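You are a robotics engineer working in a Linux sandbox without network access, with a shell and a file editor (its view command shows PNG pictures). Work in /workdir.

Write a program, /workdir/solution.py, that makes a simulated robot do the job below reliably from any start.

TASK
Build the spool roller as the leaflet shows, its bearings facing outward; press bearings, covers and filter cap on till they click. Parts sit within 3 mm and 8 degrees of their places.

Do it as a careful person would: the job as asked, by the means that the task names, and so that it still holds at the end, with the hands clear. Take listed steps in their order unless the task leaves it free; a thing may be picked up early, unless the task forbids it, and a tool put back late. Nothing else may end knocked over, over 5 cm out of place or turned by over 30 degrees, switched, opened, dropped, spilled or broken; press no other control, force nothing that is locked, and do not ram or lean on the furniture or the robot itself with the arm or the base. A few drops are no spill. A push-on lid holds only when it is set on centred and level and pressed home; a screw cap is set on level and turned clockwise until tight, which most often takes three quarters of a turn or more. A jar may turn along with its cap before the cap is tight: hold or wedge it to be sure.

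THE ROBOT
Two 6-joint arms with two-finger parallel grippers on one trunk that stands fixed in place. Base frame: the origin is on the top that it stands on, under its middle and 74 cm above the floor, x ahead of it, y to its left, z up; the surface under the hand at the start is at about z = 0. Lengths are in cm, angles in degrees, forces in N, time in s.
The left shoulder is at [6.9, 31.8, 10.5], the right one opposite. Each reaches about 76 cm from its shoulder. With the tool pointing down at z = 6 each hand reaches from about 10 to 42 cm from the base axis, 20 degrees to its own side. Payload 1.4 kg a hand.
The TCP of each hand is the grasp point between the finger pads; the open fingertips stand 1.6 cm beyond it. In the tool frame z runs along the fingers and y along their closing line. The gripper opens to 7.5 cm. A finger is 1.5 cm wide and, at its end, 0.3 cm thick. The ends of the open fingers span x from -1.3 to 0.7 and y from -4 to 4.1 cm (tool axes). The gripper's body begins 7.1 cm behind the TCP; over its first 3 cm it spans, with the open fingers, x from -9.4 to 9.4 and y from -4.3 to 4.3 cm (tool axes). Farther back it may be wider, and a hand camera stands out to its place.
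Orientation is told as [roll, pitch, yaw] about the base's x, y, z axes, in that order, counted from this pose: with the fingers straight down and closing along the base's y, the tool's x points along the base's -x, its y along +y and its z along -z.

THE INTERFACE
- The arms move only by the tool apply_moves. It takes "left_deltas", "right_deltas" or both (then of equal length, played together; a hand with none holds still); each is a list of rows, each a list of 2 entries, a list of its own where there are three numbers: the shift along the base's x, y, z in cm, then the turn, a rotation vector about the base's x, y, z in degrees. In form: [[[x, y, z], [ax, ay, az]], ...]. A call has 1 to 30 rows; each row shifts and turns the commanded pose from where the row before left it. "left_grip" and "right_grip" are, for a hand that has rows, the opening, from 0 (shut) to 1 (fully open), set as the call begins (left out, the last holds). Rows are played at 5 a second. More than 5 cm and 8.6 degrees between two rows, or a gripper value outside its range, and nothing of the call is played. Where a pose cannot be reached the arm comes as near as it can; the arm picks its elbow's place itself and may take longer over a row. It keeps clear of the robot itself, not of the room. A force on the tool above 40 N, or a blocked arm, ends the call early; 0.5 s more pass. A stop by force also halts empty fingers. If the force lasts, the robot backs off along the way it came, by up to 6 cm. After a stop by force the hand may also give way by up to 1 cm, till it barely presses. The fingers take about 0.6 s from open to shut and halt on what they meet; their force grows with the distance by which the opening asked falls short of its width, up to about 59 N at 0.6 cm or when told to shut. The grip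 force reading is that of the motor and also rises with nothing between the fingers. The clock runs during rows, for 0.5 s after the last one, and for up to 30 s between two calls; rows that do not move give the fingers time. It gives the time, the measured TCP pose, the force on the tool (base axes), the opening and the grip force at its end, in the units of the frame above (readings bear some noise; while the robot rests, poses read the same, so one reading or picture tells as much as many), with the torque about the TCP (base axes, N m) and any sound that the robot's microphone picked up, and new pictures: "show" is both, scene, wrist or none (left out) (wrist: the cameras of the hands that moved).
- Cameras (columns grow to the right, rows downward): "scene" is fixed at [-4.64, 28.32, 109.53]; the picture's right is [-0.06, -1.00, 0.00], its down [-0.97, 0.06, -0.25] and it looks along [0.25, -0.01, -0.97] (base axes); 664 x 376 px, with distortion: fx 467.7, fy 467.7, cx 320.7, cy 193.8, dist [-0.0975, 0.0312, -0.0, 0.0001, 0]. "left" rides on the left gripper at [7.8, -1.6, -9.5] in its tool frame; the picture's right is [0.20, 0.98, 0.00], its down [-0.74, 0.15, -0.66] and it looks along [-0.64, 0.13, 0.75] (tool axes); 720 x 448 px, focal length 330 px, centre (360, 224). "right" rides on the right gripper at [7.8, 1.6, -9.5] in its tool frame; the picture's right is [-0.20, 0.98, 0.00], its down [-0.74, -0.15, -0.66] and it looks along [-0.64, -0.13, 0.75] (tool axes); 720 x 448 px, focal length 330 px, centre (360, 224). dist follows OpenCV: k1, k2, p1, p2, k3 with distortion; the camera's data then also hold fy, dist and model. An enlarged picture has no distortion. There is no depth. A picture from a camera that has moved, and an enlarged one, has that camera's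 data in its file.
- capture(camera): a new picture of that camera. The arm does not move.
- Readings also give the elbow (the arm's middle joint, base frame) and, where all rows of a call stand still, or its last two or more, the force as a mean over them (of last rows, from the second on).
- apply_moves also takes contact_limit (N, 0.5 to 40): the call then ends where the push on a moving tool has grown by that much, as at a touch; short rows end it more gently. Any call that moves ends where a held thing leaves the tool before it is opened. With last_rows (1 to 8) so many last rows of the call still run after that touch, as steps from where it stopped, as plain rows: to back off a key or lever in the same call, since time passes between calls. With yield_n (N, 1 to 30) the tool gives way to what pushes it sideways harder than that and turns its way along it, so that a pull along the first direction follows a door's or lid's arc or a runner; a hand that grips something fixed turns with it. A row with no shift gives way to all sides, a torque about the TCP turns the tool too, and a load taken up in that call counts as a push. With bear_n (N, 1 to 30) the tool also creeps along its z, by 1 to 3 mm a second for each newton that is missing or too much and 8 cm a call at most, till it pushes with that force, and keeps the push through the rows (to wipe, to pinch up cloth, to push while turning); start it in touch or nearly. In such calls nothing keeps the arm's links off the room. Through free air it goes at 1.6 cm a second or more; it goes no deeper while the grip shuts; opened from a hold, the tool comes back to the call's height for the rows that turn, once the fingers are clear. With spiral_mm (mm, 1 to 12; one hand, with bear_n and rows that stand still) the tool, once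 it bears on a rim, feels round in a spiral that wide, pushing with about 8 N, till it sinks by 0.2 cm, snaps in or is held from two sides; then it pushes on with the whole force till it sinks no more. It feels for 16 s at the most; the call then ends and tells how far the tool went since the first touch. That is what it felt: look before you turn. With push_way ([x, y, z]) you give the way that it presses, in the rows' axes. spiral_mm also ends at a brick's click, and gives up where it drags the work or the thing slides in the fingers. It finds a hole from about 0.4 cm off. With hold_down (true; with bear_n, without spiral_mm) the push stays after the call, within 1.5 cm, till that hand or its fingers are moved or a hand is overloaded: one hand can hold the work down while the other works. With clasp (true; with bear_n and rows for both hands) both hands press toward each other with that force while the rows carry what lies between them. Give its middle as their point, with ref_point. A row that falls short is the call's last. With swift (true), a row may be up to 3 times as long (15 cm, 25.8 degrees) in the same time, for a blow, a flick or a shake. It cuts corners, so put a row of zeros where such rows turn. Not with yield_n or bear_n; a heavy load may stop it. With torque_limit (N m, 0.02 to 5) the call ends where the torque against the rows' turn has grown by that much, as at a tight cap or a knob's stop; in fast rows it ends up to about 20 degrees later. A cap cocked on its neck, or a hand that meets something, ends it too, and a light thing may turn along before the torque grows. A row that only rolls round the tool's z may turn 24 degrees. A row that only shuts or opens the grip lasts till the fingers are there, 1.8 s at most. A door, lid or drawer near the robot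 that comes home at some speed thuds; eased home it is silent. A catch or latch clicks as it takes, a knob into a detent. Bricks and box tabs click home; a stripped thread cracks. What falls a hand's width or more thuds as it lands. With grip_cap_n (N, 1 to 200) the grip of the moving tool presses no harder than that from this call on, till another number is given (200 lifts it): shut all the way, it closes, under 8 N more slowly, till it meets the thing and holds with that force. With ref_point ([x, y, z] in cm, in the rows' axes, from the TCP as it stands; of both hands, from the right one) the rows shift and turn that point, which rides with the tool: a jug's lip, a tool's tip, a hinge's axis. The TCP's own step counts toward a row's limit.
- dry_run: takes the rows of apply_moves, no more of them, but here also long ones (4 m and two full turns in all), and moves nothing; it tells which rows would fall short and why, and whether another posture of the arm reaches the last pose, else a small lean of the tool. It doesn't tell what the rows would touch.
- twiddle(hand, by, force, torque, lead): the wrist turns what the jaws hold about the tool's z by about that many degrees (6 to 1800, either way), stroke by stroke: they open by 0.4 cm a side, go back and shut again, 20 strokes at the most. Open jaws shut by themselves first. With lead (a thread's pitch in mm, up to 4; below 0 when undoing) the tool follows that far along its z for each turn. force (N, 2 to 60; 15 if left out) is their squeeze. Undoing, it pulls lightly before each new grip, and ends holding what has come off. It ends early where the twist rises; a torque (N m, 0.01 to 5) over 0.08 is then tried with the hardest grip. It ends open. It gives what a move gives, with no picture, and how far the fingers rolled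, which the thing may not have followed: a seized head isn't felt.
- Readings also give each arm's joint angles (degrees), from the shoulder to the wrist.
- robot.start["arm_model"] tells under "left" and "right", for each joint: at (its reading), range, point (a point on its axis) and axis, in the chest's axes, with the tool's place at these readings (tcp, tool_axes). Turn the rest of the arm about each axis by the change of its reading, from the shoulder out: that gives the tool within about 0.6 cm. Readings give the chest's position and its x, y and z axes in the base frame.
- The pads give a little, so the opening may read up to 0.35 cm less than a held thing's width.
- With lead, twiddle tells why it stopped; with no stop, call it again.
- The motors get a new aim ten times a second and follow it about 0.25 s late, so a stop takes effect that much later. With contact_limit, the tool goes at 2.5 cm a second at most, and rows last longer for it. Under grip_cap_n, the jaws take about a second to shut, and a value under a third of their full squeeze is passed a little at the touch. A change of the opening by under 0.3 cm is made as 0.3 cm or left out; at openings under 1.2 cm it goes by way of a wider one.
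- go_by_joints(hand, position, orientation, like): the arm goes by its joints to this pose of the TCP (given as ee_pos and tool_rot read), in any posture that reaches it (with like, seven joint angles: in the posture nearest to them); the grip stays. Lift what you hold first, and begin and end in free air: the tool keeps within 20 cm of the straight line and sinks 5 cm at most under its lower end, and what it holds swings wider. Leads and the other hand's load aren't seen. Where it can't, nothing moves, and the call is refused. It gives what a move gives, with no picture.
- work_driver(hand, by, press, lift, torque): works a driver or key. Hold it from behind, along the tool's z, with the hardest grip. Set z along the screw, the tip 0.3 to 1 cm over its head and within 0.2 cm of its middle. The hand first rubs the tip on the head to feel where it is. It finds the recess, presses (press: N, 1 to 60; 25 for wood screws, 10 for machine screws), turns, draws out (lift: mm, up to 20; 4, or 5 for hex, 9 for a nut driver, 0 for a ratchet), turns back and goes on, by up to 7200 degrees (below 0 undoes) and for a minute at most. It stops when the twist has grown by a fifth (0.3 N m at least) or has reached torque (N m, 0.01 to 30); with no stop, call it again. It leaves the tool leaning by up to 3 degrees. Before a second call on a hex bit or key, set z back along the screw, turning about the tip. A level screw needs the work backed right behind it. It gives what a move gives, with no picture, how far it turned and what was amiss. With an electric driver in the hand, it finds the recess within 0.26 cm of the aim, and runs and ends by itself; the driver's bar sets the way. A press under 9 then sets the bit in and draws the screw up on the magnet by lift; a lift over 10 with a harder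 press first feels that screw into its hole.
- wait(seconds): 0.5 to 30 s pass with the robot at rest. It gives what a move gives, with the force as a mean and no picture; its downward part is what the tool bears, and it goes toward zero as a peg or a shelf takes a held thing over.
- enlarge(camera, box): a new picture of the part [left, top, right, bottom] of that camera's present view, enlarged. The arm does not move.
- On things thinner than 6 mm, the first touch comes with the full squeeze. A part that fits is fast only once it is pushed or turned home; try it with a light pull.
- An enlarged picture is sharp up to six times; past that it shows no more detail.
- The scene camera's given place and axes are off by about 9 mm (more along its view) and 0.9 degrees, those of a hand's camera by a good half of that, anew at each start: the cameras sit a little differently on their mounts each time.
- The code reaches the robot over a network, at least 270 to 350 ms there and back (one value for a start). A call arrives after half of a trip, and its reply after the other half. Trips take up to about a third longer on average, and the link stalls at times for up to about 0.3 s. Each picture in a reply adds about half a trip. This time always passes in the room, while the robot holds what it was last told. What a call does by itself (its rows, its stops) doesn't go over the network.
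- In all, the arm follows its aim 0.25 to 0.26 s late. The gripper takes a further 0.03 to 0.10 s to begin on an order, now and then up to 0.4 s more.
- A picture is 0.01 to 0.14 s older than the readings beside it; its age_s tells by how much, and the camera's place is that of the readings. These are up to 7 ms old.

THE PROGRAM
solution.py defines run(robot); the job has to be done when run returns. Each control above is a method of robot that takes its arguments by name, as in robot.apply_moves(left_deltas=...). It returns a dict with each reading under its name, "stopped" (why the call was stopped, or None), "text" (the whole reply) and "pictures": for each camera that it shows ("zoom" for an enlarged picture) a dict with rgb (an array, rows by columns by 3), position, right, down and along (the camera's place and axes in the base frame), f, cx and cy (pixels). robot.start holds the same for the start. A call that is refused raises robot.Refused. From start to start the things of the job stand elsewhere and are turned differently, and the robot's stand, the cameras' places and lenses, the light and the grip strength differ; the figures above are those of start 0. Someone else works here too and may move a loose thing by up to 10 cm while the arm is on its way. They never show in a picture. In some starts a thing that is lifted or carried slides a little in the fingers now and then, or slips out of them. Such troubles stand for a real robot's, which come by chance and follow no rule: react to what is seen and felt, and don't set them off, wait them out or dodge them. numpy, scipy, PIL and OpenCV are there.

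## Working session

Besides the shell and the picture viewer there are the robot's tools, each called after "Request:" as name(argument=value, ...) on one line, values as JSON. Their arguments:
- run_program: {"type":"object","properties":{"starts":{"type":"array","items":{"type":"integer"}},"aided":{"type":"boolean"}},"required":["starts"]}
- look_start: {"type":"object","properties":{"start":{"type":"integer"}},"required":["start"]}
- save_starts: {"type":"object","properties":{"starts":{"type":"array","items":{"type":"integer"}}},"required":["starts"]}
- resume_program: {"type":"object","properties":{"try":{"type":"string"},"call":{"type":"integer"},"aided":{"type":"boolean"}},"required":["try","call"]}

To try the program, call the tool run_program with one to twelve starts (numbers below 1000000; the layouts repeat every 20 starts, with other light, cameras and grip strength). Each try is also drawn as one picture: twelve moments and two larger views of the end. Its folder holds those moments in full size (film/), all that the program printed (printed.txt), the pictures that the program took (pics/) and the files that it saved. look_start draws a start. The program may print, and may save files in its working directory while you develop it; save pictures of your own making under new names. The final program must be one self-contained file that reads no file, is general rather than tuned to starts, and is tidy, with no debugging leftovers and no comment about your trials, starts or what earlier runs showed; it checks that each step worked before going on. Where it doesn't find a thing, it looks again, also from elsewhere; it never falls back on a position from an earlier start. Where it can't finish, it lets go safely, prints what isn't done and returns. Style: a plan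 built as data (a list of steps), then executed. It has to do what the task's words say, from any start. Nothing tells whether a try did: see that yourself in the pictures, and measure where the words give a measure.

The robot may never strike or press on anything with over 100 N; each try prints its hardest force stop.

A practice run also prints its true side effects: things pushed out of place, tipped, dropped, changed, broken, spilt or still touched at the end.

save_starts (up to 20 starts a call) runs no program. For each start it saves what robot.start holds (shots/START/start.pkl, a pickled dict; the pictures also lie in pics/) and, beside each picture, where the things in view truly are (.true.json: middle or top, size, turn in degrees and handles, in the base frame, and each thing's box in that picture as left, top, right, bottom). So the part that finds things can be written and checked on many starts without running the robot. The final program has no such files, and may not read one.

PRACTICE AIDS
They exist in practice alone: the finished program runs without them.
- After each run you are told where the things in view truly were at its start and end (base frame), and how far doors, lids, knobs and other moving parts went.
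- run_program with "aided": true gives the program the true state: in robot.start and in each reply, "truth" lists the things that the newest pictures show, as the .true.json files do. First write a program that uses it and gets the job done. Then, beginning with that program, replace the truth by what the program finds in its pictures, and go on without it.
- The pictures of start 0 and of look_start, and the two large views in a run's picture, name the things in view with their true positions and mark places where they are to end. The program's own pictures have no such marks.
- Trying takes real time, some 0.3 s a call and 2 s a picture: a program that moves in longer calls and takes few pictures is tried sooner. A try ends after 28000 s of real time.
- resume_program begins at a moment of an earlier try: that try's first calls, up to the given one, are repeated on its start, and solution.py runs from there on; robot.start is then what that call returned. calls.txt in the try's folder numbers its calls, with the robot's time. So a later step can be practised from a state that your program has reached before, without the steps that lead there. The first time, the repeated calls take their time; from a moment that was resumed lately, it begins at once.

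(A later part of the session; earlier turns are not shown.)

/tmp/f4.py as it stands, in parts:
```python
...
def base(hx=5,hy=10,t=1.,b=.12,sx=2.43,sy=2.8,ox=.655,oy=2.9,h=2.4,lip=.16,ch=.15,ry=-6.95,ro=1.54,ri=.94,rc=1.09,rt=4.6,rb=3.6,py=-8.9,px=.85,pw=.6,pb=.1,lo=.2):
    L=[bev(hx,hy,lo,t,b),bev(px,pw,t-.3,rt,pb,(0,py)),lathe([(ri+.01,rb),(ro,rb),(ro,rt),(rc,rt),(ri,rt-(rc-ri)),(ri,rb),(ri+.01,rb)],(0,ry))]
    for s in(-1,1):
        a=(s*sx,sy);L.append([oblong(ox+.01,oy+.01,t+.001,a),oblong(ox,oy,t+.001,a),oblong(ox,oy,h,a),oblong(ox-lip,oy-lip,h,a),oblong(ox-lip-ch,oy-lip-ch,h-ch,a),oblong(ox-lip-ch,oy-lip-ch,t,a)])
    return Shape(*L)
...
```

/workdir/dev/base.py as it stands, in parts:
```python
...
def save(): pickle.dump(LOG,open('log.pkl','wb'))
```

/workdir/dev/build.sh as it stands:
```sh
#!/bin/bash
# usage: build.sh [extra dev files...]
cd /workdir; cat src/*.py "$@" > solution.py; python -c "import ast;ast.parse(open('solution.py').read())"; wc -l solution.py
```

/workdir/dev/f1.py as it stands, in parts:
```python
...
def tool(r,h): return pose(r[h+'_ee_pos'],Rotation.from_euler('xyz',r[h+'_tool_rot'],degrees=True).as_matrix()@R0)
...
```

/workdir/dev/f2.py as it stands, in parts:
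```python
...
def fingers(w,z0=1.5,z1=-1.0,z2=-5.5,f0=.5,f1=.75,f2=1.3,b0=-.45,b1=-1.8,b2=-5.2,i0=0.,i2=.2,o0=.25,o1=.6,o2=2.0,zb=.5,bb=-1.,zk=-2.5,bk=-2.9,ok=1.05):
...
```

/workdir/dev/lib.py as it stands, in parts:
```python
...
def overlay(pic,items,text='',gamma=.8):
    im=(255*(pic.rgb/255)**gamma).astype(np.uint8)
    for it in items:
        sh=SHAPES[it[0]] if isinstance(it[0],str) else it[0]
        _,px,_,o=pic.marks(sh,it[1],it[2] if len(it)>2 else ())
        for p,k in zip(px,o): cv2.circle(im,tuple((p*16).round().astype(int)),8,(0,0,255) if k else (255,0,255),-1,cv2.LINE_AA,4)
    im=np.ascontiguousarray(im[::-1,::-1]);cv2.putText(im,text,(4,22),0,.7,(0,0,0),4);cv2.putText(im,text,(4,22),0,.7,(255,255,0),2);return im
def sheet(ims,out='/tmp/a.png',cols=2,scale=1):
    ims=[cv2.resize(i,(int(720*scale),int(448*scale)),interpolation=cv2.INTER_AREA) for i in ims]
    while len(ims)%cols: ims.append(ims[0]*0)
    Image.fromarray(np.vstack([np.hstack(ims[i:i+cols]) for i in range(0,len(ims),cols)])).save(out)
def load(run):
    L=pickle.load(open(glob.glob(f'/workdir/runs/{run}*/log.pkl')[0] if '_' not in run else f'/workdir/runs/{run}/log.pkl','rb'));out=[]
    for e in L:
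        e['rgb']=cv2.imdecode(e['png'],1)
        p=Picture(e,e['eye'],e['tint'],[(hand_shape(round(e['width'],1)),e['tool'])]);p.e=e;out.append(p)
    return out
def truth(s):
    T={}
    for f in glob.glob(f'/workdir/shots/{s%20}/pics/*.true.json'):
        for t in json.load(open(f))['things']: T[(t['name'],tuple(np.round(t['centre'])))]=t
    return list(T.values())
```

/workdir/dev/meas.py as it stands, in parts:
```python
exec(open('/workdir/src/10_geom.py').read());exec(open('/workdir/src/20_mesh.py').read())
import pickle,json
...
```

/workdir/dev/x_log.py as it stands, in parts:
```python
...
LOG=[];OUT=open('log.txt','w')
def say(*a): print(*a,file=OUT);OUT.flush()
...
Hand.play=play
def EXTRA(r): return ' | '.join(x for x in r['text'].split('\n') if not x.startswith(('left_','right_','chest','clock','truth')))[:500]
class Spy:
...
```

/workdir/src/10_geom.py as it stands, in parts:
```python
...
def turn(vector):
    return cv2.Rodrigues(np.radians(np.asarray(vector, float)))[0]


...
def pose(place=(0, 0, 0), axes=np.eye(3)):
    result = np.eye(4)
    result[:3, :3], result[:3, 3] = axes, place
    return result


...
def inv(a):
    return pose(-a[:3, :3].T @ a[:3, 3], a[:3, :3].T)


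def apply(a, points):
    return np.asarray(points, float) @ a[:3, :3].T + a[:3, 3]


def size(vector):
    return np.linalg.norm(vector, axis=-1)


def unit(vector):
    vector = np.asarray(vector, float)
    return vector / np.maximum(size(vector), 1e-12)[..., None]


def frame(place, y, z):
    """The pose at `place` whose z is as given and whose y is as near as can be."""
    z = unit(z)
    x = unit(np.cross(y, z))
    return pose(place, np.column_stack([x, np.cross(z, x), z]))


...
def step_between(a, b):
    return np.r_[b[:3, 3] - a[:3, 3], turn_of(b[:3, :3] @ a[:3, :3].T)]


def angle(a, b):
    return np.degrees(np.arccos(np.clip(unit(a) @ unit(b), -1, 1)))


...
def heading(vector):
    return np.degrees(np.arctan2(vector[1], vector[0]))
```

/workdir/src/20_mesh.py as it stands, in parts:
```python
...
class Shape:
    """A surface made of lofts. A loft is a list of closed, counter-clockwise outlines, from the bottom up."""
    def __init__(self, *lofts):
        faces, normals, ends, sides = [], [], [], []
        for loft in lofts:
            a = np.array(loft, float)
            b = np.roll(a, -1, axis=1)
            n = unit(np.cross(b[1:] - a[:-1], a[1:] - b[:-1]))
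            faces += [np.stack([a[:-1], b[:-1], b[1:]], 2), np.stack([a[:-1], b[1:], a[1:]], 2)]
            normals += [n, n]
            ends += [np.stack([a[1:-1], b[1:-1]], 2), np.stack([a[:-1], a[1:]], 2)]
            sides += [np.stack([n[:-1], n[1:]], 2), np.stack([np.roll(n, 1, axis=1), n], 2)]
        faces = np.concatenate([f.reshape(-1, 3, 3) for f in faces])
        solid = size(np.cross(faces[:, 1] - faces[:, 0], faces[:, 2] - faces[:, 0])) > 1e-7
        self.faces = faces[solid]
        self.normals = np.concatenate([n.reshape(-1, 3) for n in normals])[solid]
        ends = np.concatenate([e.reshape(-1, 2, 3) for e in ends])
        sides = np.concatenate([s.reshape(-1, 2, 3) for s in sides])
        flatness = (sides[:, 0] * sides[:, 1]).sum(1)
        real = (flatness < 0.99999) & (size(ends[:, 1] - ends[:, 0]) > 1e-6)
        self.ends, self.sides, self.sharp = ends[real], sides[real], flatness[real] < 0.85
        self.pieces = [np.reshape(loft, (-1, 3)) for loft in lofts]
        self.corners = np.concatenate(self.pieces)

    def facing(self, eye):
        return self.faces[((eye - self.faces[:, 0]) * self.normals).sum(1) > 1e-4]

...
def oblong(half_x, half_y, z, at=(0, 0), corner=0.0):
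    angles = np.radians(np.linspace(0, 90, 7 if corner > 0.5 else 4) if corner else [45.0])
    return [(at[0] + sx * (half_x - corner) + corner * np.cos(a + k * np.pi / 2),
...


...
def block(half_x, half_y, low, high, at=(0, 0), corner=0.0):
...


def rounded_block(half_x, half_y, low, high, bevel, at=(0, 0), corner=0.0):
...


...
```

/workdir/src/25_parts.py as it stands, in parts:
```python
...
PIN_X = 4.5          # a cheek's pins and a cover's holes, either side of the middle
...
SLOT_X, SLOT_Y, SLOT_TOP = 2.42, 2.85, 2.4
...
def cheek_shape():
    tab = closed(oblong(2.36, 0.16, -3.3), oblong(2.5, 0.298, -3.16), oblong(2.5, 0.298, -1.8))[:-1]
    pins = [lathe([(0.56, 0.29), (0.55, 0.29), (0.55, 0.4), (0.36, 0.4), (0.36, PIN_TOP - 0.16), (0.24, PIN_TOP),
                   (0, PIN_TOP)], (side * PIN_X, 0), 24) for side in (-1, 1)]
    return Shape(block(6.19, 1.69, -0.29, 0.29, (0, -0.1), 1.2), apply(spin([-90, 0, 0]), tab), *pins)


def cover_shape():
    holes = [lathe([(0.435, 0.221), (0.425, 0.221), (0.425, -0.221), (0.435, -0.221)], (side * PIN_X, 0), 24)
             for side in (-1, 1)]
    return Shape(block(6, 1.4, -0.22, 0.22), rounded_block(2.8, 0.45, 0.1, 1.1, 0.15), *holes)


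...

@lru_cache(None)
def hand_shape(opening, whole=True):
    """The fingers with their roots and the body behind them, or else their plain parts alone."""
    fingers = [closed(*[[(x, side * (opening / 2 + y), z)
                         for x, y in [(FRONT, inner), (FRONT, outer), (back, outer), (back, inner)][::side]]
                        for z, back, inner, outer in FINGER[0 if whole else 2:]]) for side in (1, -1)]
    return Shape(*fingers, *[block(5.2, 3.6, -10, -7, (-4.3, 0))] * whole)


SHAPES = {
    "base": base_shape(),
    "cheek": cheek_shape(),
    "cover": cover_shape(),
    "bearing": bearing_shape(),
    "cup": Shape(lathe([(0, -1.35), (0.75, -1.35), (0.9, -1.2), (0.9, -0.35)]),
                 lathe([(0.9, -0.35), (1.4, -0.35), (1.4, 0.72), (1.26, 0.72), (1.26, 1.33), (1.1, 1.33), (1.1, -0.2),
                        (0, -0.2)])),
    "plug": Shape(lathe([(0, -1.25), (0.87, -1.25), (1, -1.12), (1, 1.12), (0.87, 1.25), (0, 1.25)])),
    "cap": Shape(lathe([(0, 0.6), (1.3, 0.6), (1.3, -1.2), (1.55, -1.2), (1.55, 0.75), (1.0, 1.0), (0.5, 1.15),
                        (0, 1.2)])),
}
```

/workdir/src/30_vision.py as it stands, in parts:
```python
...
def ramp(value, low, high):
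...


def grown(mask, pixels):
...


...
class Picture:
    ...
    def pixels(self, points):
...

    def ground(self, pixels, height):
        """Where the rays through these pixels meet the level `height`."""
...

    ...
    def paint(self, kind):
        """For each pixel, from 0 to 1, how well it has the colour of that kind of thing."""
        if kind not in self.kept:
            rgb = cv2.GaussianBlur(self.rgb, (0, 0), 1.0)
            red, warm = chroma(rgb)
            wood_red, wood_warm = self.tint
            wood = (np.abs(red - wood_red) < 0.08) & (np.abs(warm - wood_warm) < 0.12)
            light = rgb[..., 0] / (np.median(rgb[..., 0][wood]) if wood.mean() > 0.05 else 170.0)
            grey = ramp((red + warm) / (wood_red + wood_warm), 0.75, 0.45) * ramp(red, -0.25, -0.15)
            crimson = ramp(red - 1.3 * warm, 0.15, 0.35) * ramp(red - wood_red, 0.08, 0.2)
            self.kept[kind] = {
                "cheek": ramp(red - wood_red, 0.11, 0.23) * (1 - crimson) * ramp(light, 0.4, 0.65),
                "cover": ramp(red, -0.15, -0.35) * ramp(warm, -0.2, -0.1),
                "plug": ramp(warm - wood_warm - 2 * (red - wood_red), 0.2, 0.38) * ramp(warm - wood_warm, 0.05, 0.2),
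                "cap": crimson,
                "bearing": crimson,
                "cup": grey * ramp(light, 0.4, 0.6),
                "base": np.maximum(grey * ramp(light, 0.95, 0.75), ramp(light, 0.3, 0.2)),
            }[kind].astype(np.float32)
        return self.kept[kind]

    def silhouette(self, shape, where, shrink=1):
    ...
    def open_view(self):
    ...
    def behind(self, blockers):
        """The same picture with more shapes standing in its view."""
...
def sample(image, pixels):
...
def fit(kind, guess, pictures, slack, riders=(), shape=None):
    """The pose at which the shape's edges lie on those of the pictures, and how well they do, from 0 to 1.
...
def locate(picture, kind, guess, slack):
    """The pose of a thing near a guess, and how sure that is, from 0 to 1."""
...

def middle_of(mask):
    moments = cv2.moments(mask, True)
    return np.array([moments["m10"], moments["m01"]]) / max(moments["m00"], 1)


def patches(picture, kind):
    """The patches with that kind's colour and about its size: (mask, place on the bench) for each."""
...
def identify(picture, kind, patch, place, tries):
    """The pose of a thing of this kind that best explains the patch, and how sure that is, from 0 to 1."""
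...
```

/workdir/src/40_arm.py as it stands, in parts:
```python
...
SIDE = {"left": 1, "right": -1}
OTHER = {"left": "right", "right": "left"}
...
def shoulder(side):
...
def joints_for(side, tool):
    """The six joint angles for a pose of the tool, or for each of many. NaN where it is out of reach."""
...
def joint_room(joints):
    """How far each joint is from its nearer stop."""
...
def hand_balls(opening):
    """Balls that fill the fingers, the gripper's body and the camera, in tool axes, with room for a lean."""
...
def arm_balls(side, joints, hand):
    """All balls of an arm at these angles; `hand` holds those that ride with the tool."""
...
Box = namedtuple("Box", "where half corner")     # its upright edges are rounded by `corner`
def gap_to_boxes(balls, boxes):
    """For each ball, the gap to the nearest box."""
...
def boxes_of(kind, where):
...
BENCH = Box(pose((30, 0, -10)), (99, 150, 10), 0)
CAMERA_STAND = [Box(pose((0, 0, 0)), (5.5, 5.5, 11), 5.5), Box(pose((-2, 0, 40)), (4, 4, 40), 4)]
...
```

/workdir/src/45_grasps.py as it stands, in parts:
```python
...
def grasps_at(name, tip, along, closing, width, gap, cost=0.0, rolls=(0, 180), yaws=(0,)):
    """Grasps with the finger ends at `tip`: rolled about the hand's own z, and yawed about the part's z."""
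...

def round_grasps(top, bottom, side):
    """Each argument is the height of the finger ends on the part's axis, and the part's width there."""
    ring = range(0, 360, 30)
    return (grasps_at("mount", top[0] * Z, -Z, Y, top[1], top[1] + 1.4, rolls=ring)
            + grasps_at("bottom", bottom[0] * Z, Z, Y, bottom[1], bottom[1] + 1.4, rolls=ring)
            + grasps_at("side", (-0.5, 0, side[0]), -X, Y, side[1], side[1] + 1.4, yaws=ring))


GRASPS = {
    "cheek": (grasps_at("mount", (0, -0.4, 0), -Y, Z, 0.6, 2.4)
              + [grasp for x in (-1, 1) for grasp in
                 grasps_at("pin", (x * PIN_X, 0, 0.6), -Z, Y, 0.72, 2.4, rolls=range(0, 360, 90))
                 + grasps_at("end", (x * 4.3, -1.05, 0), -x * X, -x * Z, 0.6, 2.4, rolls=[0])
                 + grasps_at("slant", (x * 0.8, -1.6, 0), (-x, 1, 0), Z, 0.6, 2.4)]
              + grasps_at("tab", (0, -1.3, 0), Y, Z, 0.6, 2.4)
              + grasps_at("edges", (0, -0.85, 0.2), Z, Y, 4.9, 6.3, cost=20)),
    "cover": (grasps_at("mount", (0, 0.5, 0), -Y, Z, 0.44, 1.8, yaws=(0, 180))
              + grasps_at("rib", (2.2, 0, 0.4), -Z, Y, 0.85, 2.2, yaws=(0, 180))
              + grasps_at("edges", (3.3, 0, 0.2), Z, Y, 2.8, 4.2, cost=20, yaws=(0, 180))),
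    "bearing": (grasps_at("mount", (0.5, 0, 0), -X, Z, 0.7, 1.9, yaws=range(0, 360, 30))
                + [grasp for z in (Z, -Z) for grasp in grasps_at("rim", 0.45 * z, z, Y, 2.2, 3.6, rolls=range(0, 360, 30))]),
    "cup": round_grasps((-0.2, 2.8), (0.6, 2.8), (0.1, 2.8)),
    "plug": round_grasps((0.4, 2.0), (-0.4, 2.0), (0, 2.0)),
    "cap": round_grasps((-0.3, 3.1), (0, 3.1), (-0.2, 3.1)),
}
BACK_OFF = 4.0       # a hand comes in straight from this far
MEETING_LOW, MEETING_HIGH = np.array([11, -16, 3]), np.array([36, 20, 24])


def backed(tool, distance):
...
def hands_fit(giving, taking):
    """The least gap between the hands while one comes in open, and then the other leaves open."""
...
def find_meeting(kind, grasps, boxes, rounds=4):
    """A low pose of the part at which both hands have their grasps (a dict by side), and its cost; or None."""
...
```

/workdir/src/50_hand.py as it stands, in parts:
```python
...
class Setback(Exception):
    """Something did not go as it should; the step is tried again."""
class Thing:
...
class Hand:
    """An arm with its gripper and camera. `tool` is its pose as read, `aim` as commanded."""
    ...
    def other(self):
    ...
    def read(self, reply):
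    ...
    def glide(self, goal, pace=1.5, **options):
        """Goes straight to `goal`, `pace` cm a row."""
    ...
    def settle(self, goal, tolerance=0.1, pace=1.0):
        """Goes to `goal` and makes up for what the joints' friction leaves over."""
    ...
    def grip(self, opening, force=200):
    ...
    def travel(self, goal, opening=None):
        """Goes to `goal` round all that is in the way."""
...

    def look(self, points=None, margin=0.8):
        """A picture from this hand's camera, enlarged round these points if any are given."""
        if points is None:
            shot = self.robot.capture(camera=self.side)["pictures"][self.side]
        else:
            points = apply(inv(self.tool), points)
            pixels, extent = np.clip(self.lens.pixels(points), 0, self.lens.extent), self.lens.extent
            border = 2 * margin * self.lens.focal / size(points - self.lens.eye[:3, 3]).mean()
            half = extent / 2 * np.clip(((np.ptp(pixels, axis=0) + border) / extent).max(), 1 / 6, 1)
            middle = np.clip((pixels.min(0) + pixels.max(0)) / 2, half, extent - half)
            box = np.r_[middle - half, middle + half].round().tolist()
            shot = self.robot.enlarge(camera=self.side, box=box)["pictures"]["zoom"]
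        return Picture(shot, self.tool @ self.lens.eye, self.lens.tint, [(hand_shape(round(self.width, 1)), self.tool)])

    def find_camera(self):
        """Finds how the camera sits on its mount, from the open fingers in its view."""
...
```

View /tmp/a.png

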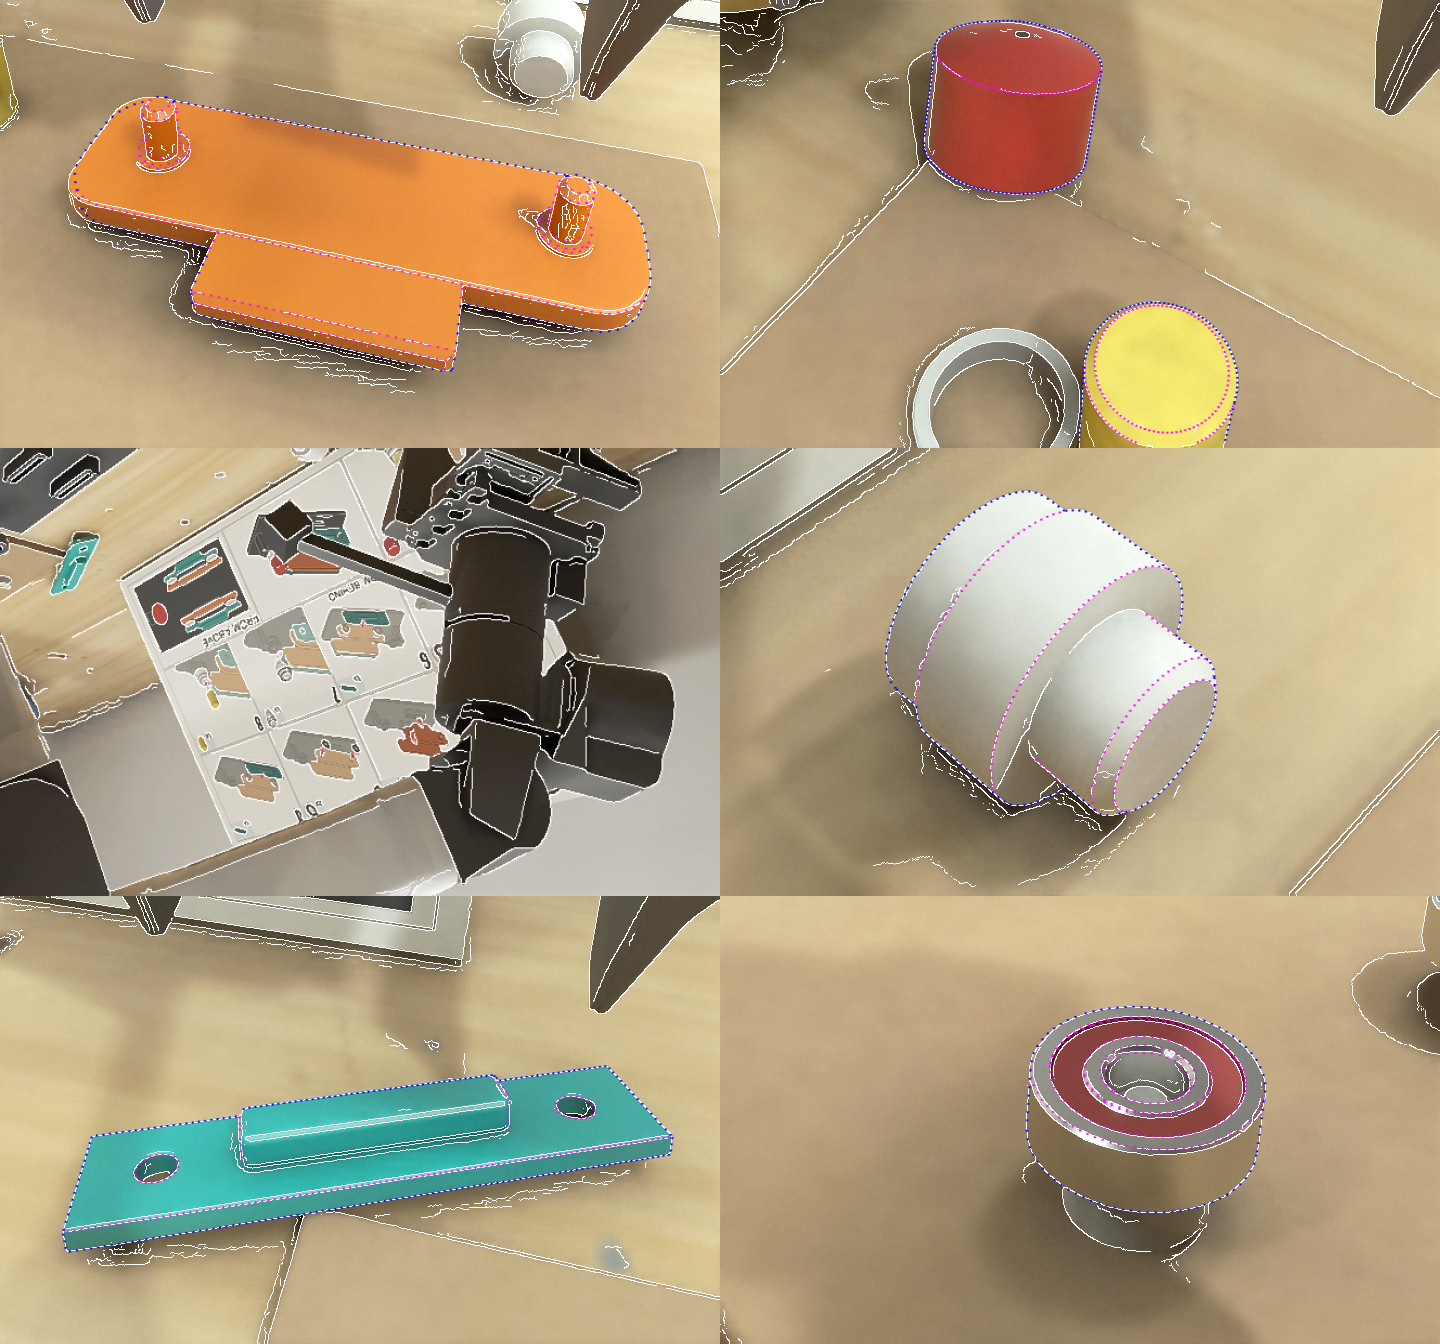

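```bash
cd /workdir; python - <<'E'
s=open('src/25_parts.py').read()
s=s.replace("(0.55, 0.4), (0.36, 0.4)","(0.55, 0.35), (0.36, 0.35)").replace("(0, -0.1), 1.2)","(0, -0.1), 1.0)")
s=s.replace('''    return Shape(block(6, 1.4, -0.22, 0.22), rounded_block(2.8, 0.45, 0.1, 1.1, 0.15), *holes)''','''    rib = [oblong(2.8 + out, 0.44 + out, 0.221, corner=0.16 + out) for out in (0.01, 0)]
    return Shape(block(6, 1.4, -0.22, 0.22), rib + rounded_block(2.8, 0.44, 0, 1.1, 0.15, corner=0.16)[5:], *holes)''')
open('src/25_parts.py','w').write(s)
s=open('src/45_grasps.py').read()
a=s.index('def round_grasps');b=s.index('BACK_OFF')
s=s[:a]+'''def round_grasps(top, bottom, side):
    """Each argument is the height of the finger ends on the part's axis, and the part's width there."""
    grasps = (grasps_at("mount", top[0] * Z, -Z, Y, top[1], top[1] + 1.4, rolls=ALL_ROUND)
              + grasps_at("bottom", bottom[0] * Z, Z, Y, bottom[1], bottom[1] + 1.4, rolls=ALL_ROUND))
    for along in (turn(lean * Y) @ -X for lean in (0, -30, 30)):
        grasps += grasps_at("side", side[0] * Z + 0.5 * along, along, Y, side[1], side[1] + 1.4, yaws=ALL_ROUND)
    return grasps


ALL_ROUND = range(0, 360, 30)
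GRASPS = {
    "cheek": (grasps_at("mount", (0, -0.4, 0), -Y, Z, 0.6, 2.4)
              + grasps_at("lying", (-PIN_X, 0, 0.6), -Z, Y, 0.72, 2.4, rolls=(0, 90, 180, 270))
              + grasps_at("lying", (PIN_X, 0, 0.6), -Z, Y, 0.72, 2.4, rolls=(0, 90, 180, 270))
              + grasps_at("tab", (-0.8, -1.6, 0), (1, 1, 0), Z, 0.6, 2.4)
              + grasps_at("tab", (0.8, -1.6, 0), (-1, 1, 0), Z, 0.6, 2.4)
              + grasps_at("edges", (0, -0.85, 0.2), Z, Y, 4.9, 6.3, cost=20)),
    "cover": (grasps_at("mount", (0, 0.5, 0), -Y, Z, 0.44, 1.8, yaws=(0, 180))
              + grasps_at("lying", (2.2, 0, 0.4), -Z, Y, 0.85, 2.2, yaws=(0, 180))
              + grasps_at("edges", (3.3, 0, 0.2), Z, Y, 2.8, 4.2, cost=20, yaws=(0, 180))),
    "bearing": (grasps_at("mount", (0.5, 0, 0), -X, Z, 0.7, 1.9, yaws=ALL_ROUND)
                + grasps_at("lying", -0.45 * Z, -Z, Y, 2.2, 3.6, rolls=ALL_ROUND)
                + grasps_at("lying", 0.45 * Z, Z, Y, 2.2, 3.6, rolls=ALL_ROUND)),
    "cup": round_grasps((-0.2, 2.8), (-0.55, 1.8), (0.2, 2.8)),
    "plug": round_grasps((0.4, 2.0), (-0.4, 2.0), (0, 2.0)),
    "cap": round_grasps((-0.3, 3.1), (-0.2, 3.1), (-0.2, 3.1)),
}
'''+s[b:]
s+='''@lru_cache(None)
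def takers(kind, giving):
    """The grasps, by number, with which the other hand can take over from this one, each with a rough cost."""
    options, grasps = [], GRASPS[kind]
    for number, taking in enumerate(grasps):
        spread = angle(grasps[giving].tool[:3, 2], taking.tool[:3, 2])
        gap = hands_fit(grasps[giving], taking) if spread > 55 else 0
        if gap > 0.05:
            options.append((number, 8 + taking.cost + max(0, spread - 110) / 6 + 40 * max(0, 0.4 - gap)))
    return options


def plan_route(kind, picks, is_goal, boxes):
    """The best chain of (side, grasp number) from one of the `picks` (cost, side, grasp number) to a goal; or None."""
    queue, routes, reached = [(cost, [(side, number)]) for cost, side, number in picks], [], set()
    heapq.heapify(queue)
    while queue and len(routes) < 6:
        cost, route = heapq.heappop(queue)
        side, number = route[-1]
        if is_goal(side, number):
            meetings = [find_meeting(kind, {s: GRASPS[kind][n] for s, n in pair}, boxes)
                        for pair in zip(route, route[1:])]
            if all(meetings):
                routes.append((cost + sum(meeting[1] for meeting in meetings), route))
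        elif len(route) < 3 and route[-1] not in reached:
            reached.add(route[-1])
            for taking, more in takers(kind, number):
                heapq.heappush(queue, (cost + more, route + [(OTHER[side], taking)]))
    return min(routes)[1] if routes else None


'''
open('src/45_grasps.py','w').write(s)
E
cat > src/60_bench.py <<'E'
# ---------------------------------------------------------------- what lies on the bench

# Where a hand goes to look round: x, y and yaw, at LOOKOUT_HEIGHT.
LOOKOUTS = {"right": [(18, -18, 10), (19, -2, 5)], "left": [(19, 59, 5), (21, 45, 5), (23, 31, 0), (20, 17, -5)]}
LOOKOUT_HEIGHT = 14


def pointing_down(place, yaw):
    return pose(place, turn(yaw * Z) @ turn(180 * Y))


class Bench:
    """Both hands, and all that they have seen."""

    def __init__(self, robot):
        self.robot = robot
        self.hands = {side: Hand(self, side) for side in SIDE}
        self.base = None
        self.loose = []        # things that lie about
        self.fitted = {}       # by their steps' names: things on the base, posed in its frame
        self.paper = {}        # by strips of 4 cm in y: each x at which the leaflet's foot was seen
        self.surveyed = False

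    def boxes(self, without=None):
        """All that the arms must keep off."""
        if not self.surveyed:
            return [BENCH, *CAMERA_STAND, Box(pose((60, 0, 0)), (43, 150, 9), 0)]
        boxes = [BENCH, *CAMERA_STAND]
        for strip, feet in self.paper.items():
            boxes.append(Box(pose((np.median(feet), 4 * strip, 0), turn(20 * Y)) @ pose((10, 0, 10)), (10, 3, 20), 0))
        if self.base is not None:
            boxes += boxes_of("base", self.base)
        for thing in self.fitted.values():
            boxes += boxes_of(thing.kind, self.base @ thing.where)
        return boxes + [box for thing in self.loose if thing is not without
                        for box in boxes_of(thing.kind, thing.where)]

    def note_leaflet(self, picture):
        paper = (picture.paint("paper") > 0.5).astype(np.uint8) * picture.open_view()
        paper = cv2.morphologyEx(paper, cv2.MORPH_OPEN, np.ones((3, 3), np.uint8))
        count, labels, stats, _ = cv2.connectedComponentsWithStats(grown(paper, 2))
        for label in np.flatnonzero(stats[1:, cv2.CC_STAT_AREA] > 2500) + 1:
            rows, columns = np.nonzero(labels == label)
            places = picture.ground(np.c_[columns, rows], 0)
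            nearer = picture.pixels(places - 1.5 * X)[:, None]
            on_bench = np.concatenate([sample(picture.paint("wood") * picture.open_view(), nearer[k:k + 30000])[:, 0]
                                       for k in range(0, len(nearer), 30000)]) > 0.5
            places = places[on_bench & (size(places - picture.eye[:3, 3]) < 55) & (places[:, 0] > 38)]
            strips = np.rint(places[:, 1] / 4).astype(int)
            for strip in np.unique(strips):
                if (strips == strip).sum() > 20:
                    self.paper.setdefault(strip, []).append(np.median(places[strips == strip, 0]))

    def scan(self, hand):
        """Takes a whole picture and brings what is known up to date with it."""
        picture = hand.look()
        if not self.surveyed:
            self.note_leaflet(picture)
        seen = []
        for kind in SHAPES:
            for patch, place in patches(picture, kind):
                foot = np.median(self.paper.get(round(place[1] / 4), [55]))
                if 5 < place[0] < foot and size(place - picture.eye[:3, 3]) < 45:
                    where, sure = identify(picture, kind, patch, place, 1)
                    if sure > 0.3:
                        seen.append((sure, Thing(kind, where)))
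        fresh = []
        for sure, thing in sorted(seen, key=lambda entry: -entry[0]):
            if thing.kind == "base":
                self.base = thing.where
            elif all(size(thing.where[:2, 3] - other.where[:2, 3]) > 1.8 for other in fresh):
                fresh.append(thing)
        self.loose = fresh + [old for old in self.loose if all(
            new.kind != old.kind or size(new.where[:2, 3] - old.where[:2, 3]) > (3.5 if new.kind == "bearing" else 6)
            for new in fresh)]
        return fresh

    def survey(self):
        for side, lookouts in LOOKOUTS.items():
            hand = self.hands[side]
            for number, (x, y, yaw) in enumerate(lookouts):
                hand.travel(pointing_down((x, y, LOOKOUT_HEIGHT), yaw))
                if not self.surveyed and number == 0:
                    hand.find_camera()
                    hand.grip(1.5)
                self.scan(hand)
            hand.park()
        self.surveyed = True


E
python - <<'E'
s=open('/workdir/src/30_vision.py').read()
s=s.replace('''                "base": np.maximum''','''                "paper": grey * ramp(light, 0.75, 0.9),
                "wood": wood,
                "base": np.maximum''')
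open('/workdir/src/30_vision.py','w').write(s)
s=open('/workdir/src/50_hand.py').read()
s=s.replace('''    def look(''','''    def park(self):
        """Gets out of the other hand's way."""
        self.travel(pointing_down((19, 22 * SIDE[self.side] + 6, 14), 0))

    def look(''')
open('/workdir/src/50_hand.py','w').write(s)
E
cat > dev/t_surv.py <<'E'
exec(open('/workdir/dev/lib.py').read())
class H:
    def __init__(s,p): s.p=p
    def look(s): return s.p
for s in map(int,sys.argv[1:]):
    P=[p for p in load(f'007_start{s}') if p.focal<340];T=truth(s)
    b=Bench.__new__(Bench);b.base=None;b.loose=[];b.fitted={};b.paper={};b.surveyed=False
    for p in P[:2]+P[4:]: b.scan(H(p))
    print('start',s,'base',b.base[:3,3].round(),'paper',' '.join('%d:%.0f'%(4*k,np.median(v)) for k,v in sorted(b.paper.items())))
    out=[]
    for t in T:
        k=t['name'].split()[-1]
        if k in SHAPES and k!='base':
            d=min([size(x.where[:2,3]-t['centre'][:2]) for x in b.loose if x.kind==k]+[99]);out.append('%s %.0f'%(k,d))
    print('  ',', '.join(out))
    print('   extra',[(x.kind,x.where[:2,3].round().tolist()) for x in b.loose if min([size(x.where[:2,3]-t['centre'][:2]) for t in T if t['name'].endswith(x.kind)]+[99])>5],len(b.loose))
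E
python dev/t_surv.py 1 7 8 9 & python dev/t_surv.py 12 15 16 19 > /tmp/o; wait; cat /tmp/o
```

```text
start 1 base [29. 16. -0.] paper -8:55 -4:52 0:52 4:52 8:52 12:52 16:52 20:52 24:51 28:52 32:52 36:52
   cheek 1, cheek 2, cup 1, plug 2, bearing 1, bearing 1, cover 1, bearing 3, bearing 3, cover 3, cap 1
   extra [('plug', [40.0, 77.0])] 11
start 7 base [29. 15.  0.] paper 0:53 4:45 8:52 12:51 16:51 20:51 24:45 28:50 32:50 36:52 40:52 44:52 48:52 84:41
   cheek 1, cheek 2, cup 1, plug 3, bearing 2, bearing 4, cover 2, bearing 2, bearing 2, cover 3, cap 1
   extra [('bearing', [34.0, 40.0]), ('plug', [43.0, 64.0])] 13
start 8 base [23. 25. -1.] paper 4:58 8:45 12:47 16:47 20:46 24:49 28:49 32:47 36:46 40:49 44:46 48:46 52:46 56:49
   cheek 3, cheek 1, cup 3, plug 3, bearing 2, bearing 2, cover 25, bearing 3, bearing 1, cover 2, cap 2
   extra [] 10
start 9 base [28. 24. -0.] paper 0:54 4:54 8:54 12:54 16:54 20:54 24:54 28:53 32:53 36:52 40:53 44:52
   cheek 3, cheek 4, cup 3, plug 2, bearing 2, bearing 2, cover 3, bearing 3, bearing 3, cover 2, cap 0
   extra [] 11
start 12 base [29. 20. -0.] paper 4:57 8:53 12:53 16:53 20:53 24:53 28:51 32:51 36:52 40:51 44:51 48:51 52:51
   cheek 2, cheek 2, cup 1, plug 1, bearing 1, bearing 1, cover 1, bearing 1, bearing 1, cover 1, cap 1
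   extra [('bearing', [30.0, 62.0]), ('cover', [33.0, 0.0])] 13
start 15 base [30. 25. -0.] paper 0:52 4:52 8:52 12:51 16:52 20:52 24:51 28:50 32:50 36:50 40:51 44:50 92:43
   cheek 2, cheek 1, cup 99, plug 1, bearing 1, bearing 1, cover 1, bearing 1, bearing 5, cover 1, cap 2
   extra [] 9
start 16 base [28. 26. -0.] paper 4:54 8:47 12:46 16:46 20:47 24:47 28:48 32:47 36:48 40:48 44:48 48:48 52:48
   cheek 1, cheek 1, cup 1, plug 1, bearing 1, bearing 1, cover 2, bearing 1, bearing 1, cover 2, cap 1
   extra [('cup', [48.0, 49.0]), ('cup', [22.0, -46.0])] 13
start 19 base [28. 26. -0.] paper 0:54 4:51 8:51 12:51 16:51 20:51 24:51 28:51 32:51 36:51 40:51 44:51
   cheek 1, cheek 3, cup 1, plug 1, bearing 0, bearing 0, cover 2, bearing 0, bearing 1, cover 2, cap 1
   extra [] 11
```

```bash
cd /workdir; python - <<'E'
s=open('src/20_mesh.py').read()
s=s.replace("        self.pieces = [","        self.lofts = lofts\n        self.pieces = [")
s=s.replace('''    def facing(''','''    def with_shape(self, other, where):
        return Shape(*self.lofts, *[apply(where, loft) for loft in other.lofts])

    def facing(''')
open('src/20_mesh.py','w').write(s)
s=open('src/30_vision.py').read()
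s=s.replace('''def middle_of(''','''def follow(picture, kind, guess, slack):
    """Like `locate`, but it also tries from where the thing's colour is thickest."""
    best = locate(picture, kind, guess, slack)
    if best[1] < 0.55:
        distance = size(guess[:3, 3] - picture.eye[:3, 3])
        reach = int(3 * slack[0] * picture.focal / distance / 4) + 1
        colour = ((picture.paint(kind) - 0.2) * picture.open_view())[::4, ::4].astype(np.float32)
        drawn = picture.silhouette(SHAPES[kind], guess, 4).astype(np.float32)
        shift = np.array(cv2.minMaxLoc(cv2.matchTemplate(np.pad(colour, reach), drawn, cv2.TM_CCORR))[3]) - reach
        shifted = pose(picture.eye[:3, :2] @ shift * 4 * distance / picture.focal) @ guess
        best = max([best] + [locate(picture, kind, shifted, slack) for _ in range(2)], key=lambda result: result[1])
    return best


def middle_of(''')
open('src/30_vision.py','w').write(s)
E
cat > src/70_fetch.py <<'E'
# ---------------------------------------------------------------- fetching a part

SURE = 0.25


def outline_of(thing):
    return apply(thing.where, SHAPES[thing.kind].corners)


def sight(hand, thing, slack):
    """Finds anew where a lying thing is."""
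    where, sure = follow(hand.look(outline_of(thing), 0.5 + 2 * slack[0]), thing.kind, thing.where, slack)
    if sure < SURE:
        raise Setback(f"the {thing.kind} is not where it was")
    thing.where = where


def sight_held(hand, slack):
    """Finds how the load sits in the fingers."""
    thing = hand.load
    thing.where = hand.tool @ hand.held
    sight(hand, thing, slack)
    hand.held = inv(hand.tool) @ thing.where


def sight_offered(hand, thing, slack):
    """Finds anew where the thing is that the other hand holds out."""
    giver = hand.other
    giver_at = inv(giver.held)
    picture = hand.look(outline_of(thing), 1.5 + 2 * slack[0])
    both = SHAPES[thing.kind].with_shape(hand_shape(round(giver.width, 1), False), giver_at)
    where, match = max((fit(None, thing.where, [picture], slack, shape=both) for _ in range(2)), key=lambda r: r[1])
    if match < 0.4:
        raise Setback(f"the {hand.side} camera does not show the {thing.kind} in the other hand")
    rider = (hand_shape(round(giver.width, 1)), giver_at)
    thing.where = fit(thing.kind, where, [picture], (0.08, 1.5), [rider])[0]


def close_in(hand, thing, grasp, sighting):
    """Brings the open fingers round the thing, steering by the camera."""
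    hand.travel(backed(thing.where @ grasp.tool, BACK_OFF), grasp.gap)
    sighting(hand, thing, (1.0, 5))
    for _ in range(3):
        hand.settle(backed(thing.where @ grasp.tool, 2), 0.25)
        sighting(hand, thing, (0.3, 3))
        miss = step_between(hand.tool, backed(thing.where @ grasp.tool, 2))
        if size(miss[:3]) < 0.5 and size(miss[3:]) < 5:
            break
    hand.settle(backed(thing.where @ grasp.tool, 2), 0.25)
    hand.settle(thing.where @ grasp.tool, 0.12)


def take_hold(hand, thing, grasp):
    hand.grip(0, GRIP_FORCE[thing.kind])
    if not -0.4 < hand.width - grasp.width < 0.3:
        hand.grip(grasp.gap)
        raise Setback(f"the fingers did not close on the {thing.kind} as they should")
    hand.load, hand.held = thing, inv(grasp.tool)


GRIP_FORCE = {"cheek": 40, "cover": 40, "bearing": 30, "cup": 15, "plug": 8, "cap": 15}


def pick_up(hand, thing, grasp):
    close_in(hand, thing, grasp, sight)
    take_hold(hand, thing, grasp)
    hand.bench.loose.remove(thing)
    hand.glide(pose(4 * Z) @ hand.aim)
    sight_held(hand, (0.25, 5))


def hand_over(giver, giving, taking):
    taker, thing = giver.other, giver.load
    meeting = find_meeting(thing.kind, {giver.side: giving, taker.side: taking}, giver.bench.boxes())
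    if not meeting:
        raise Setback("there is no room to change hands")
    giver.travel(meeting[0] @ inv(giver.held))
    sight_held(giver, (0.15, 4))
    close_in(taker, thing, taking, sight_offered)
    take_hold(taker, thing, taking)
    giver.load = None
    giver.grip(giving.gap)
    giver.glide(backed(giver.aim, BACK_OFF))
    sight_held(taker, (0.2, 4))


def examine(bench, kind):
    """Has a close look at a thing of this kind and gives it, with its exact pose."""
    thing = min((t for t in bench.loose if t.kind == kind), key=lambda t: t.where[0, 3] - 0.2 * t.where[1, 3])
    side = "right" if size(thing.where[:2, 3] - shoulder("right")[:2]) < 46 else "left"
    hand = bench.hands[side]
    place = thing.where[:3, 3] * [1, 1, 0] + 11 * Z
    hand.travel(pointing_down(place - 2 * unit((place - shoulder(side)) * [1, 1, 0]), heading(place - shoulder(side))), 1.5)
    fresh = bench.scan(hand)
    thing = min((t for t in fresh if t.kind == kind), key=lambda t: size(t.where[:3, 3] - place))
    picture = hand.look(outline_of(thing), 1.2)
    patch, place = min(patches(picture, kind), key=lambda found: size(found[1] - thing.where[:3, 3]))
    thing.where, sure = identify(picture, kind, patch, place, 2)
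    return thing


def picks_for(bench, thing):
    picks, boxes = [], bench.boxes(thing)[1:]
    for side, hand in bench.hands.items():
        for number, grasp in enumerate(GRASPS[thing.kind]):
            tool = thing.where @ grasp.tool
            lean = angle(tool[:3, 2], -Z)
            joints = joints_for(side, np.array([tool, backed(tool, BACK_OFF), pose(4 * Z) @ tool]))
            if lean < 45 and joint_room(joints).min() > 3:
                gap = gap_to_boxes(arm_balls(side, joints[0], hand_balls(grasp.gap)), boxes).min()
                cost = grasp.cost + lean / 3 + 3 * max(0, 3 - gap) + max(0, 15 - joint_room(joints).min())
                picks += [(cost, side, number)] * int(gap > 0)
    return picks


def fetch(bench, kind, seat):
    thing = examine(bench, kind)
    grasps = GRASPS[kind]

    def is_goal(side, number):
        return side == "left" and grasps[number].name == "mount" and (kind not in ("cheek", "cover") or grasps[number].tool[2, 1] < 0)

    route = plan_route(kind, picks_for(bench, thing), is_goal, bench.boxes(thing))
    say(route)
    pick_up(bench.hands[route[0][0]], thing, grasps[route[0][1]])
    for (side, giving), (_, taking) in zip(route, route[1:]):
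        hand_over(bench.hands[side], grasps[giving], grasps[taking])
        bench.hands[side].park()
    return thing


E
cat > dev/x_t1.py <<'E'
@logged
def run(robot):
    b=Bench(robot);b.survey();L=b.hands['left']
    seat=frame((-SLOT_X,SLOT_Y,4.3),Z,-X)
    t=fetch(b,'cheek',seat)
    L.travel(pose(5*Z)@b.base@seat@inv(L.held))
    p=L.look().behind([(SHAPES['cheek'],L.tool@L.held)])
    b.base,m=fit('base',b.base,[p],(1.2,4))
    L.settle(b.base@pose(2.3*Z)@seat@inv(L.held))
    p=L.look(apply(b.base@seat,SHAPES['cheek'].corners)).behind([(SHAPES['cheek'],L.tool@L.held)])
    b.base,m=fit('base',b.base,[p],(.3,2))
E
cat > dev/show.py <<'E'
exec(open('/workdir/dev/lib.py').read())
P=load(sys.argv[1]);cols=int(sys.argv[2]);sc=float(sys.argv[3]);ims=[];ns=[]
for a in sys.argv[4:]:
    ns+=range(*map(int,a.split(':'))) if ':' in a else [int(a)]
for n in ns:
    if n>=len(P): break
    p=P[n];best={}
    for f in p.e['fits']:
        if f[0]: best[f[0],tuple((f[2][:3,3]/4).round())]=f
    items=[(f[0],f[2]) for f in best.values()] if 'final' not in p.e else p.e['final']
    ims.append(overlay(p,items,'%d %s'%(n,p.e['side'][0])))
sheet(ims,cols=cols,scale=sc)
E
cat >> dev/x_log.py <<'E'
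def _final(name):
    f=globals()[name]
    def g(picture,kind,*a,**k):
        QUIET.append(1)
        try: r=f(picture,kind,*a,**k)
        finally: QUIET.pop()
        if not QUIET:
            if r[1]>.15 or name!='identify': LOG[picture.n].setdefault('final',[]).append((kind,r[0]))
            if r[1]>.15 or name!='identify': say('   '+name,kind,'sure %.2f'%r[1],'at',r[0][:3,3],'tilt %.0f'%angle(r[0][:3,2],Z),*(['moved',step_between(a[0],r[0])] if name!='identify' else []))
        return r
    globals()[name]=g
QUIET=[]
for _n in ('identify','follow','locate'): _final(_n)
E
sed -i "s/^    say('   fit',kind,\(.*\));return r/    if not QUIET: say('   fit',kind,\1)\n    return r/; s/('left_','right_','chest','clock','truth')/('left_','right_','chest','clock','truth','left joints allow','right joints allow')/" dev/x_log.py
dev/build.sh dev/x_log.py dev/x_t1.py
```

```text
1244 solution.py
```

Request:
run_program(starts=[9], aided=true)

```text
start 9: the program ran to its end; ended at 55 s after 30 calls; force stops 0; side effects: none; picture: runs/008_start9/film.png
truly, at the start (base frame, cm): roller cheek middle [26.0, 47.5, 2.6], turned -90.0 degrees; roller cheek middle [39.4, 49.2, 2.3], turned 160.0 degrees; filter cup middle [29.9, 66.3, 1.4], turned 112.0 degrees; felt plug middle [36.6, 39.3, 2.1], turned -58.0 degrees; skate bearing middle [24.3, 9.0, 2.0], turned -90.0 degrees; skate bearing middle [24.3, 3.3, 2.0], turned -90.0 degrees; bearing cover middle [38.1, -6.5, 1.5], turned 131.0 degrees; skate bearing middle [24.3, -2.4, 2.0], turned -90.0 degrees; skate bearing middle [24.3, -8.1, 2.0], turned -90.0 degrees; bearing cover middle [38.7, 7.4, 2.1], turned 68.0 degrees; filter cap middle [20.0, 47.5, 1.7], turned 169.0 degrees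; blue shorts middle [43.9, -27.2, 3.2], its own corners (two of the hem, then the upper outer ends) [[39.9, -32.0, 0.1], [50.9, -30.1, 0.1], [52.6, -32.3, 2.6], [39.6, -36.3, 0.5]], the middle of its top edge [52.4, -28.0, 4.5], 19% lying open; roller base middle [28.8, 26.0, 2.3], turned -90.0 degrees; roller leaflet middle [59.1, 22.0, 13.3], turned -91.0 degrees; cheek board middle [30.8, 51.5, 0.8], turned -90.0 degrees; bearing board middle [30.8, 0.5, 1.0], turned -90.0 degrees
truly, at the end (base frame, cm): roller cheek middle [25.9, 48.3, 2.6], turned -94.0 degrees; roller cheek middle [39.4, 49.2, 2.3], turned 160.0 degrees; filter cup middle [29.9, 66.3, 1.4], turned 112.0 degrees; felt plug middle [36.6, 39.3, 2.1], turned -58.0 degrees; skate bearing middle [24.3, 9.0, 2.0], turned -90.0 degrees; skate bearing middle [24.3, 3.3, 2.0], turned -90.0 degrees; bearing cover middle [38.1, -6.5, 1.5], turned 131.0 degrees; skate bearing middle [24.3, -2.4, 2.0], turned -90.0 degrees; skate bearing middle [24.3, -8.1, 2.0], turned -90.0 degrees; bearing cover middle [38.7, 7.4, 2.1], turned 68.0 degrees; filter cap middle [20.0, 47.5, 1.7], turned 169.0 degrees; cheek board middle [30.8, 51.5, 0.8], turned -90.0 degrees; bearing board middle [30.8, 0.5, 1.0], turned -90.0 degrees; roller base middle [28.8, 26.0, 2.3], turned -90.0 degrees; blue shorts middle [43.9, -27.2, 3.2], its own corners (two of the hem, then the upper outer ends) [[39.9, -32.0, 0.1], [50.9, -30.1, 0.1], [52.6, -32.3, 2.6], [39.6, -36.3, 0.5]], the middle of its top edge [52.4, -28.0, 4.5], 19% lying open; yellow t-shirt middle [42.9, 77.6, 3.5], its own corners (two of the hem, then the upper outer ends) [[36.9, 75.2, 0.1], [42.0, 79.9, 0.1], [53.5, 76.5, 0.1], [45.4, 73.7, 0.1]], the middle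 of its top edge [44.5, 75.5, 7.7], 17% lying open
  ~~~~~~~~~~^^^^^^^^^^^^^^^^^^^^^^^^
  File "solution.py", line 888, in glide
    return self.play([nudged(self.aim, step * (k + 1) / count) for k in range(count)] + [goal], **options)
           ~~~~~~~~~^^^^^^^^^^^^^^^^^^^^^^^^^^^^^^^^^^^^^^^^^^^^^^^^^^^^^^^^^^^^^^^^^^^^^^^^^^^^^^^^^^^^^^
  File "solution.py", line 1202, in play
    r=_play(self,aims,*a,**k)
  File "solution.py", line 880, in play
    raise Setback(reply["stopped"] or f"the {self.side} hand fell short")
<run_path>.Setback: stopped in row 4 (left hand): the held thing left the tool; the commanded pose is now the measured one
```

```bash
cd /workdir; grep -v identify runs/008*/log.txt | tail -n +20 | cut -c1-200
```

```text
 #18 t32 l 5 (None,) {} [18.89 27.86 14.02] err [-0.11 -0.14  0.02] F [ 1.  -0.5  0.7] w 1.51 0.1 
 #19 t35 l 8 (1.5,) {} [23.75 44.43 10.99] err [-0.14  0.14 -0.01] F [ 1.2 -0.2  0.4] w 1.51 0.1 
  pic 8 left f 330
  pic 9 left f 848
[('left', 4), ('right', 12), ('left', 1)]
 #22 t45 l 9 (2.4,) {} [26.46 52.91  8.6 ] err [-0.23 -0.1   0.17] F [-0.5 -1.5 -0.7] w 2.4 0.1 
  pic 10 left f 531
   follow cheek sure 0.80 at [26.95 49.08  2.26] tilt 4 moved [-0.19  0.45 -0.04  0.52 -0.22 -0.37]
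 #24 t47 l 4 () {} [26.78 53.52  6.64] err [0.16 0.03 0.21] F [0.8 1.1 0.4] w 2.4 0.1 
 #25 t48 l 2 () {} [26.64 53.53  6.36] err [0.17 0.07 0.14] F [0.6 0.  0.7] w 2.4 0.0 
  pic 11 left f 588
   follow cheek sure 0.79 at [26.81 49.08  2.22] tilt 4 moved [-0.15  0.01 -0.04 -0.13  0.53  0.02]
 #27 t50 l 3 () {} [26.74 53.59  4.63] err [0.13 0.01 0.24] F [0.4 0.2 0.8] w 2.4 0.1 
 #28 t51 l 2 () {} [26.65 53.59  4.38] err [0.17 0.02 0.24] F [ 0.3 -1.   1.2] w 2.4 0.0 
 #29 t53 l 2 (0,) {'grip_cap_n': 40} [26.63 53.59  4.24] err [0.15 0.02 0.1 ] F [0.4 1.2 1.8] w 0.6 49.3 
  SETBACK in play stopped in row 4 (left hand): the held thing left the tool; the commanded pose is now the measured one stopped in row 4 (left hand): the held thing left the tool; the commanded pose 
Traceback (most recent call last):
  File "solution.py", line 1217, in run
    try: f(Spy(robot))
         ~^^^^^^^^^^^^
  File "solution.py", line 1238, in run
    t=fetch(b,'cheek',seat)
  File "solution.py", line 1173, in fetch
    pick_up(bench.hands[route[0][0]], thing, grasps[route[0][1]])
    ~~~~~~~^^^^^^^^^^^^^^^^^^^^^^^^^^^^^^^^^^^^^^^^^^^^^^^^^^^^^^
  File "solution.py", line 1116, in pick_up
    hand.glide(pose(4 * Z) @ hand.aim)
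    ~~~~~~~~~~^^^^^^^^^^^^^^^^^^^^^^^^
  File "solution.py", line 888, in glide
    return self.play([nudged(self.aim, step * (k + 1) / count) for k in range(count)] + [goal], **options)
           ~~~~~~~~~^^^^^^^^^^^^^^^^^^^^^^^^^^^^^^^^^^^^^^^^^^^^^^^^^^^^^^^^^^^^^^^^^^^^^^^^^^^^^^^^^^^^^^
  File "solution.py", line 1202, in play
    r=_play(self,aims,*a,**k)
  File "solution.py", line 880, in play
    raise Setback(reply["stopped"] or f"the {self.side} hand fell short")
<run_path>.Setback: stopped in row 4 (left hand): the held thing left the tool; the commanded pose is now the measured one
```

```bash
cd /workdir; python dev/show.py 008 2 .7 9 10 11; ls runs/008*/film; python - <<'E'
from PIL import Image
import glob
a=Image.open('/tmp/a.png');f=Image.open(glob.glob('runs/008*/film.png')[0]);w,h=f.size
a.paste(f.crop((w//2,h-400,w,h)).resize((504,313)),(504,313));a.save('/tmp/a.png')
E
```

```text
00_0s.png
01_5s.png
02_5s.png
03_12s.png
04_18s.png
05_25s.png
06_25s.png
07_32s.png
08_45s.png
09_50s.png
10_50s.png
11_55s.png
```

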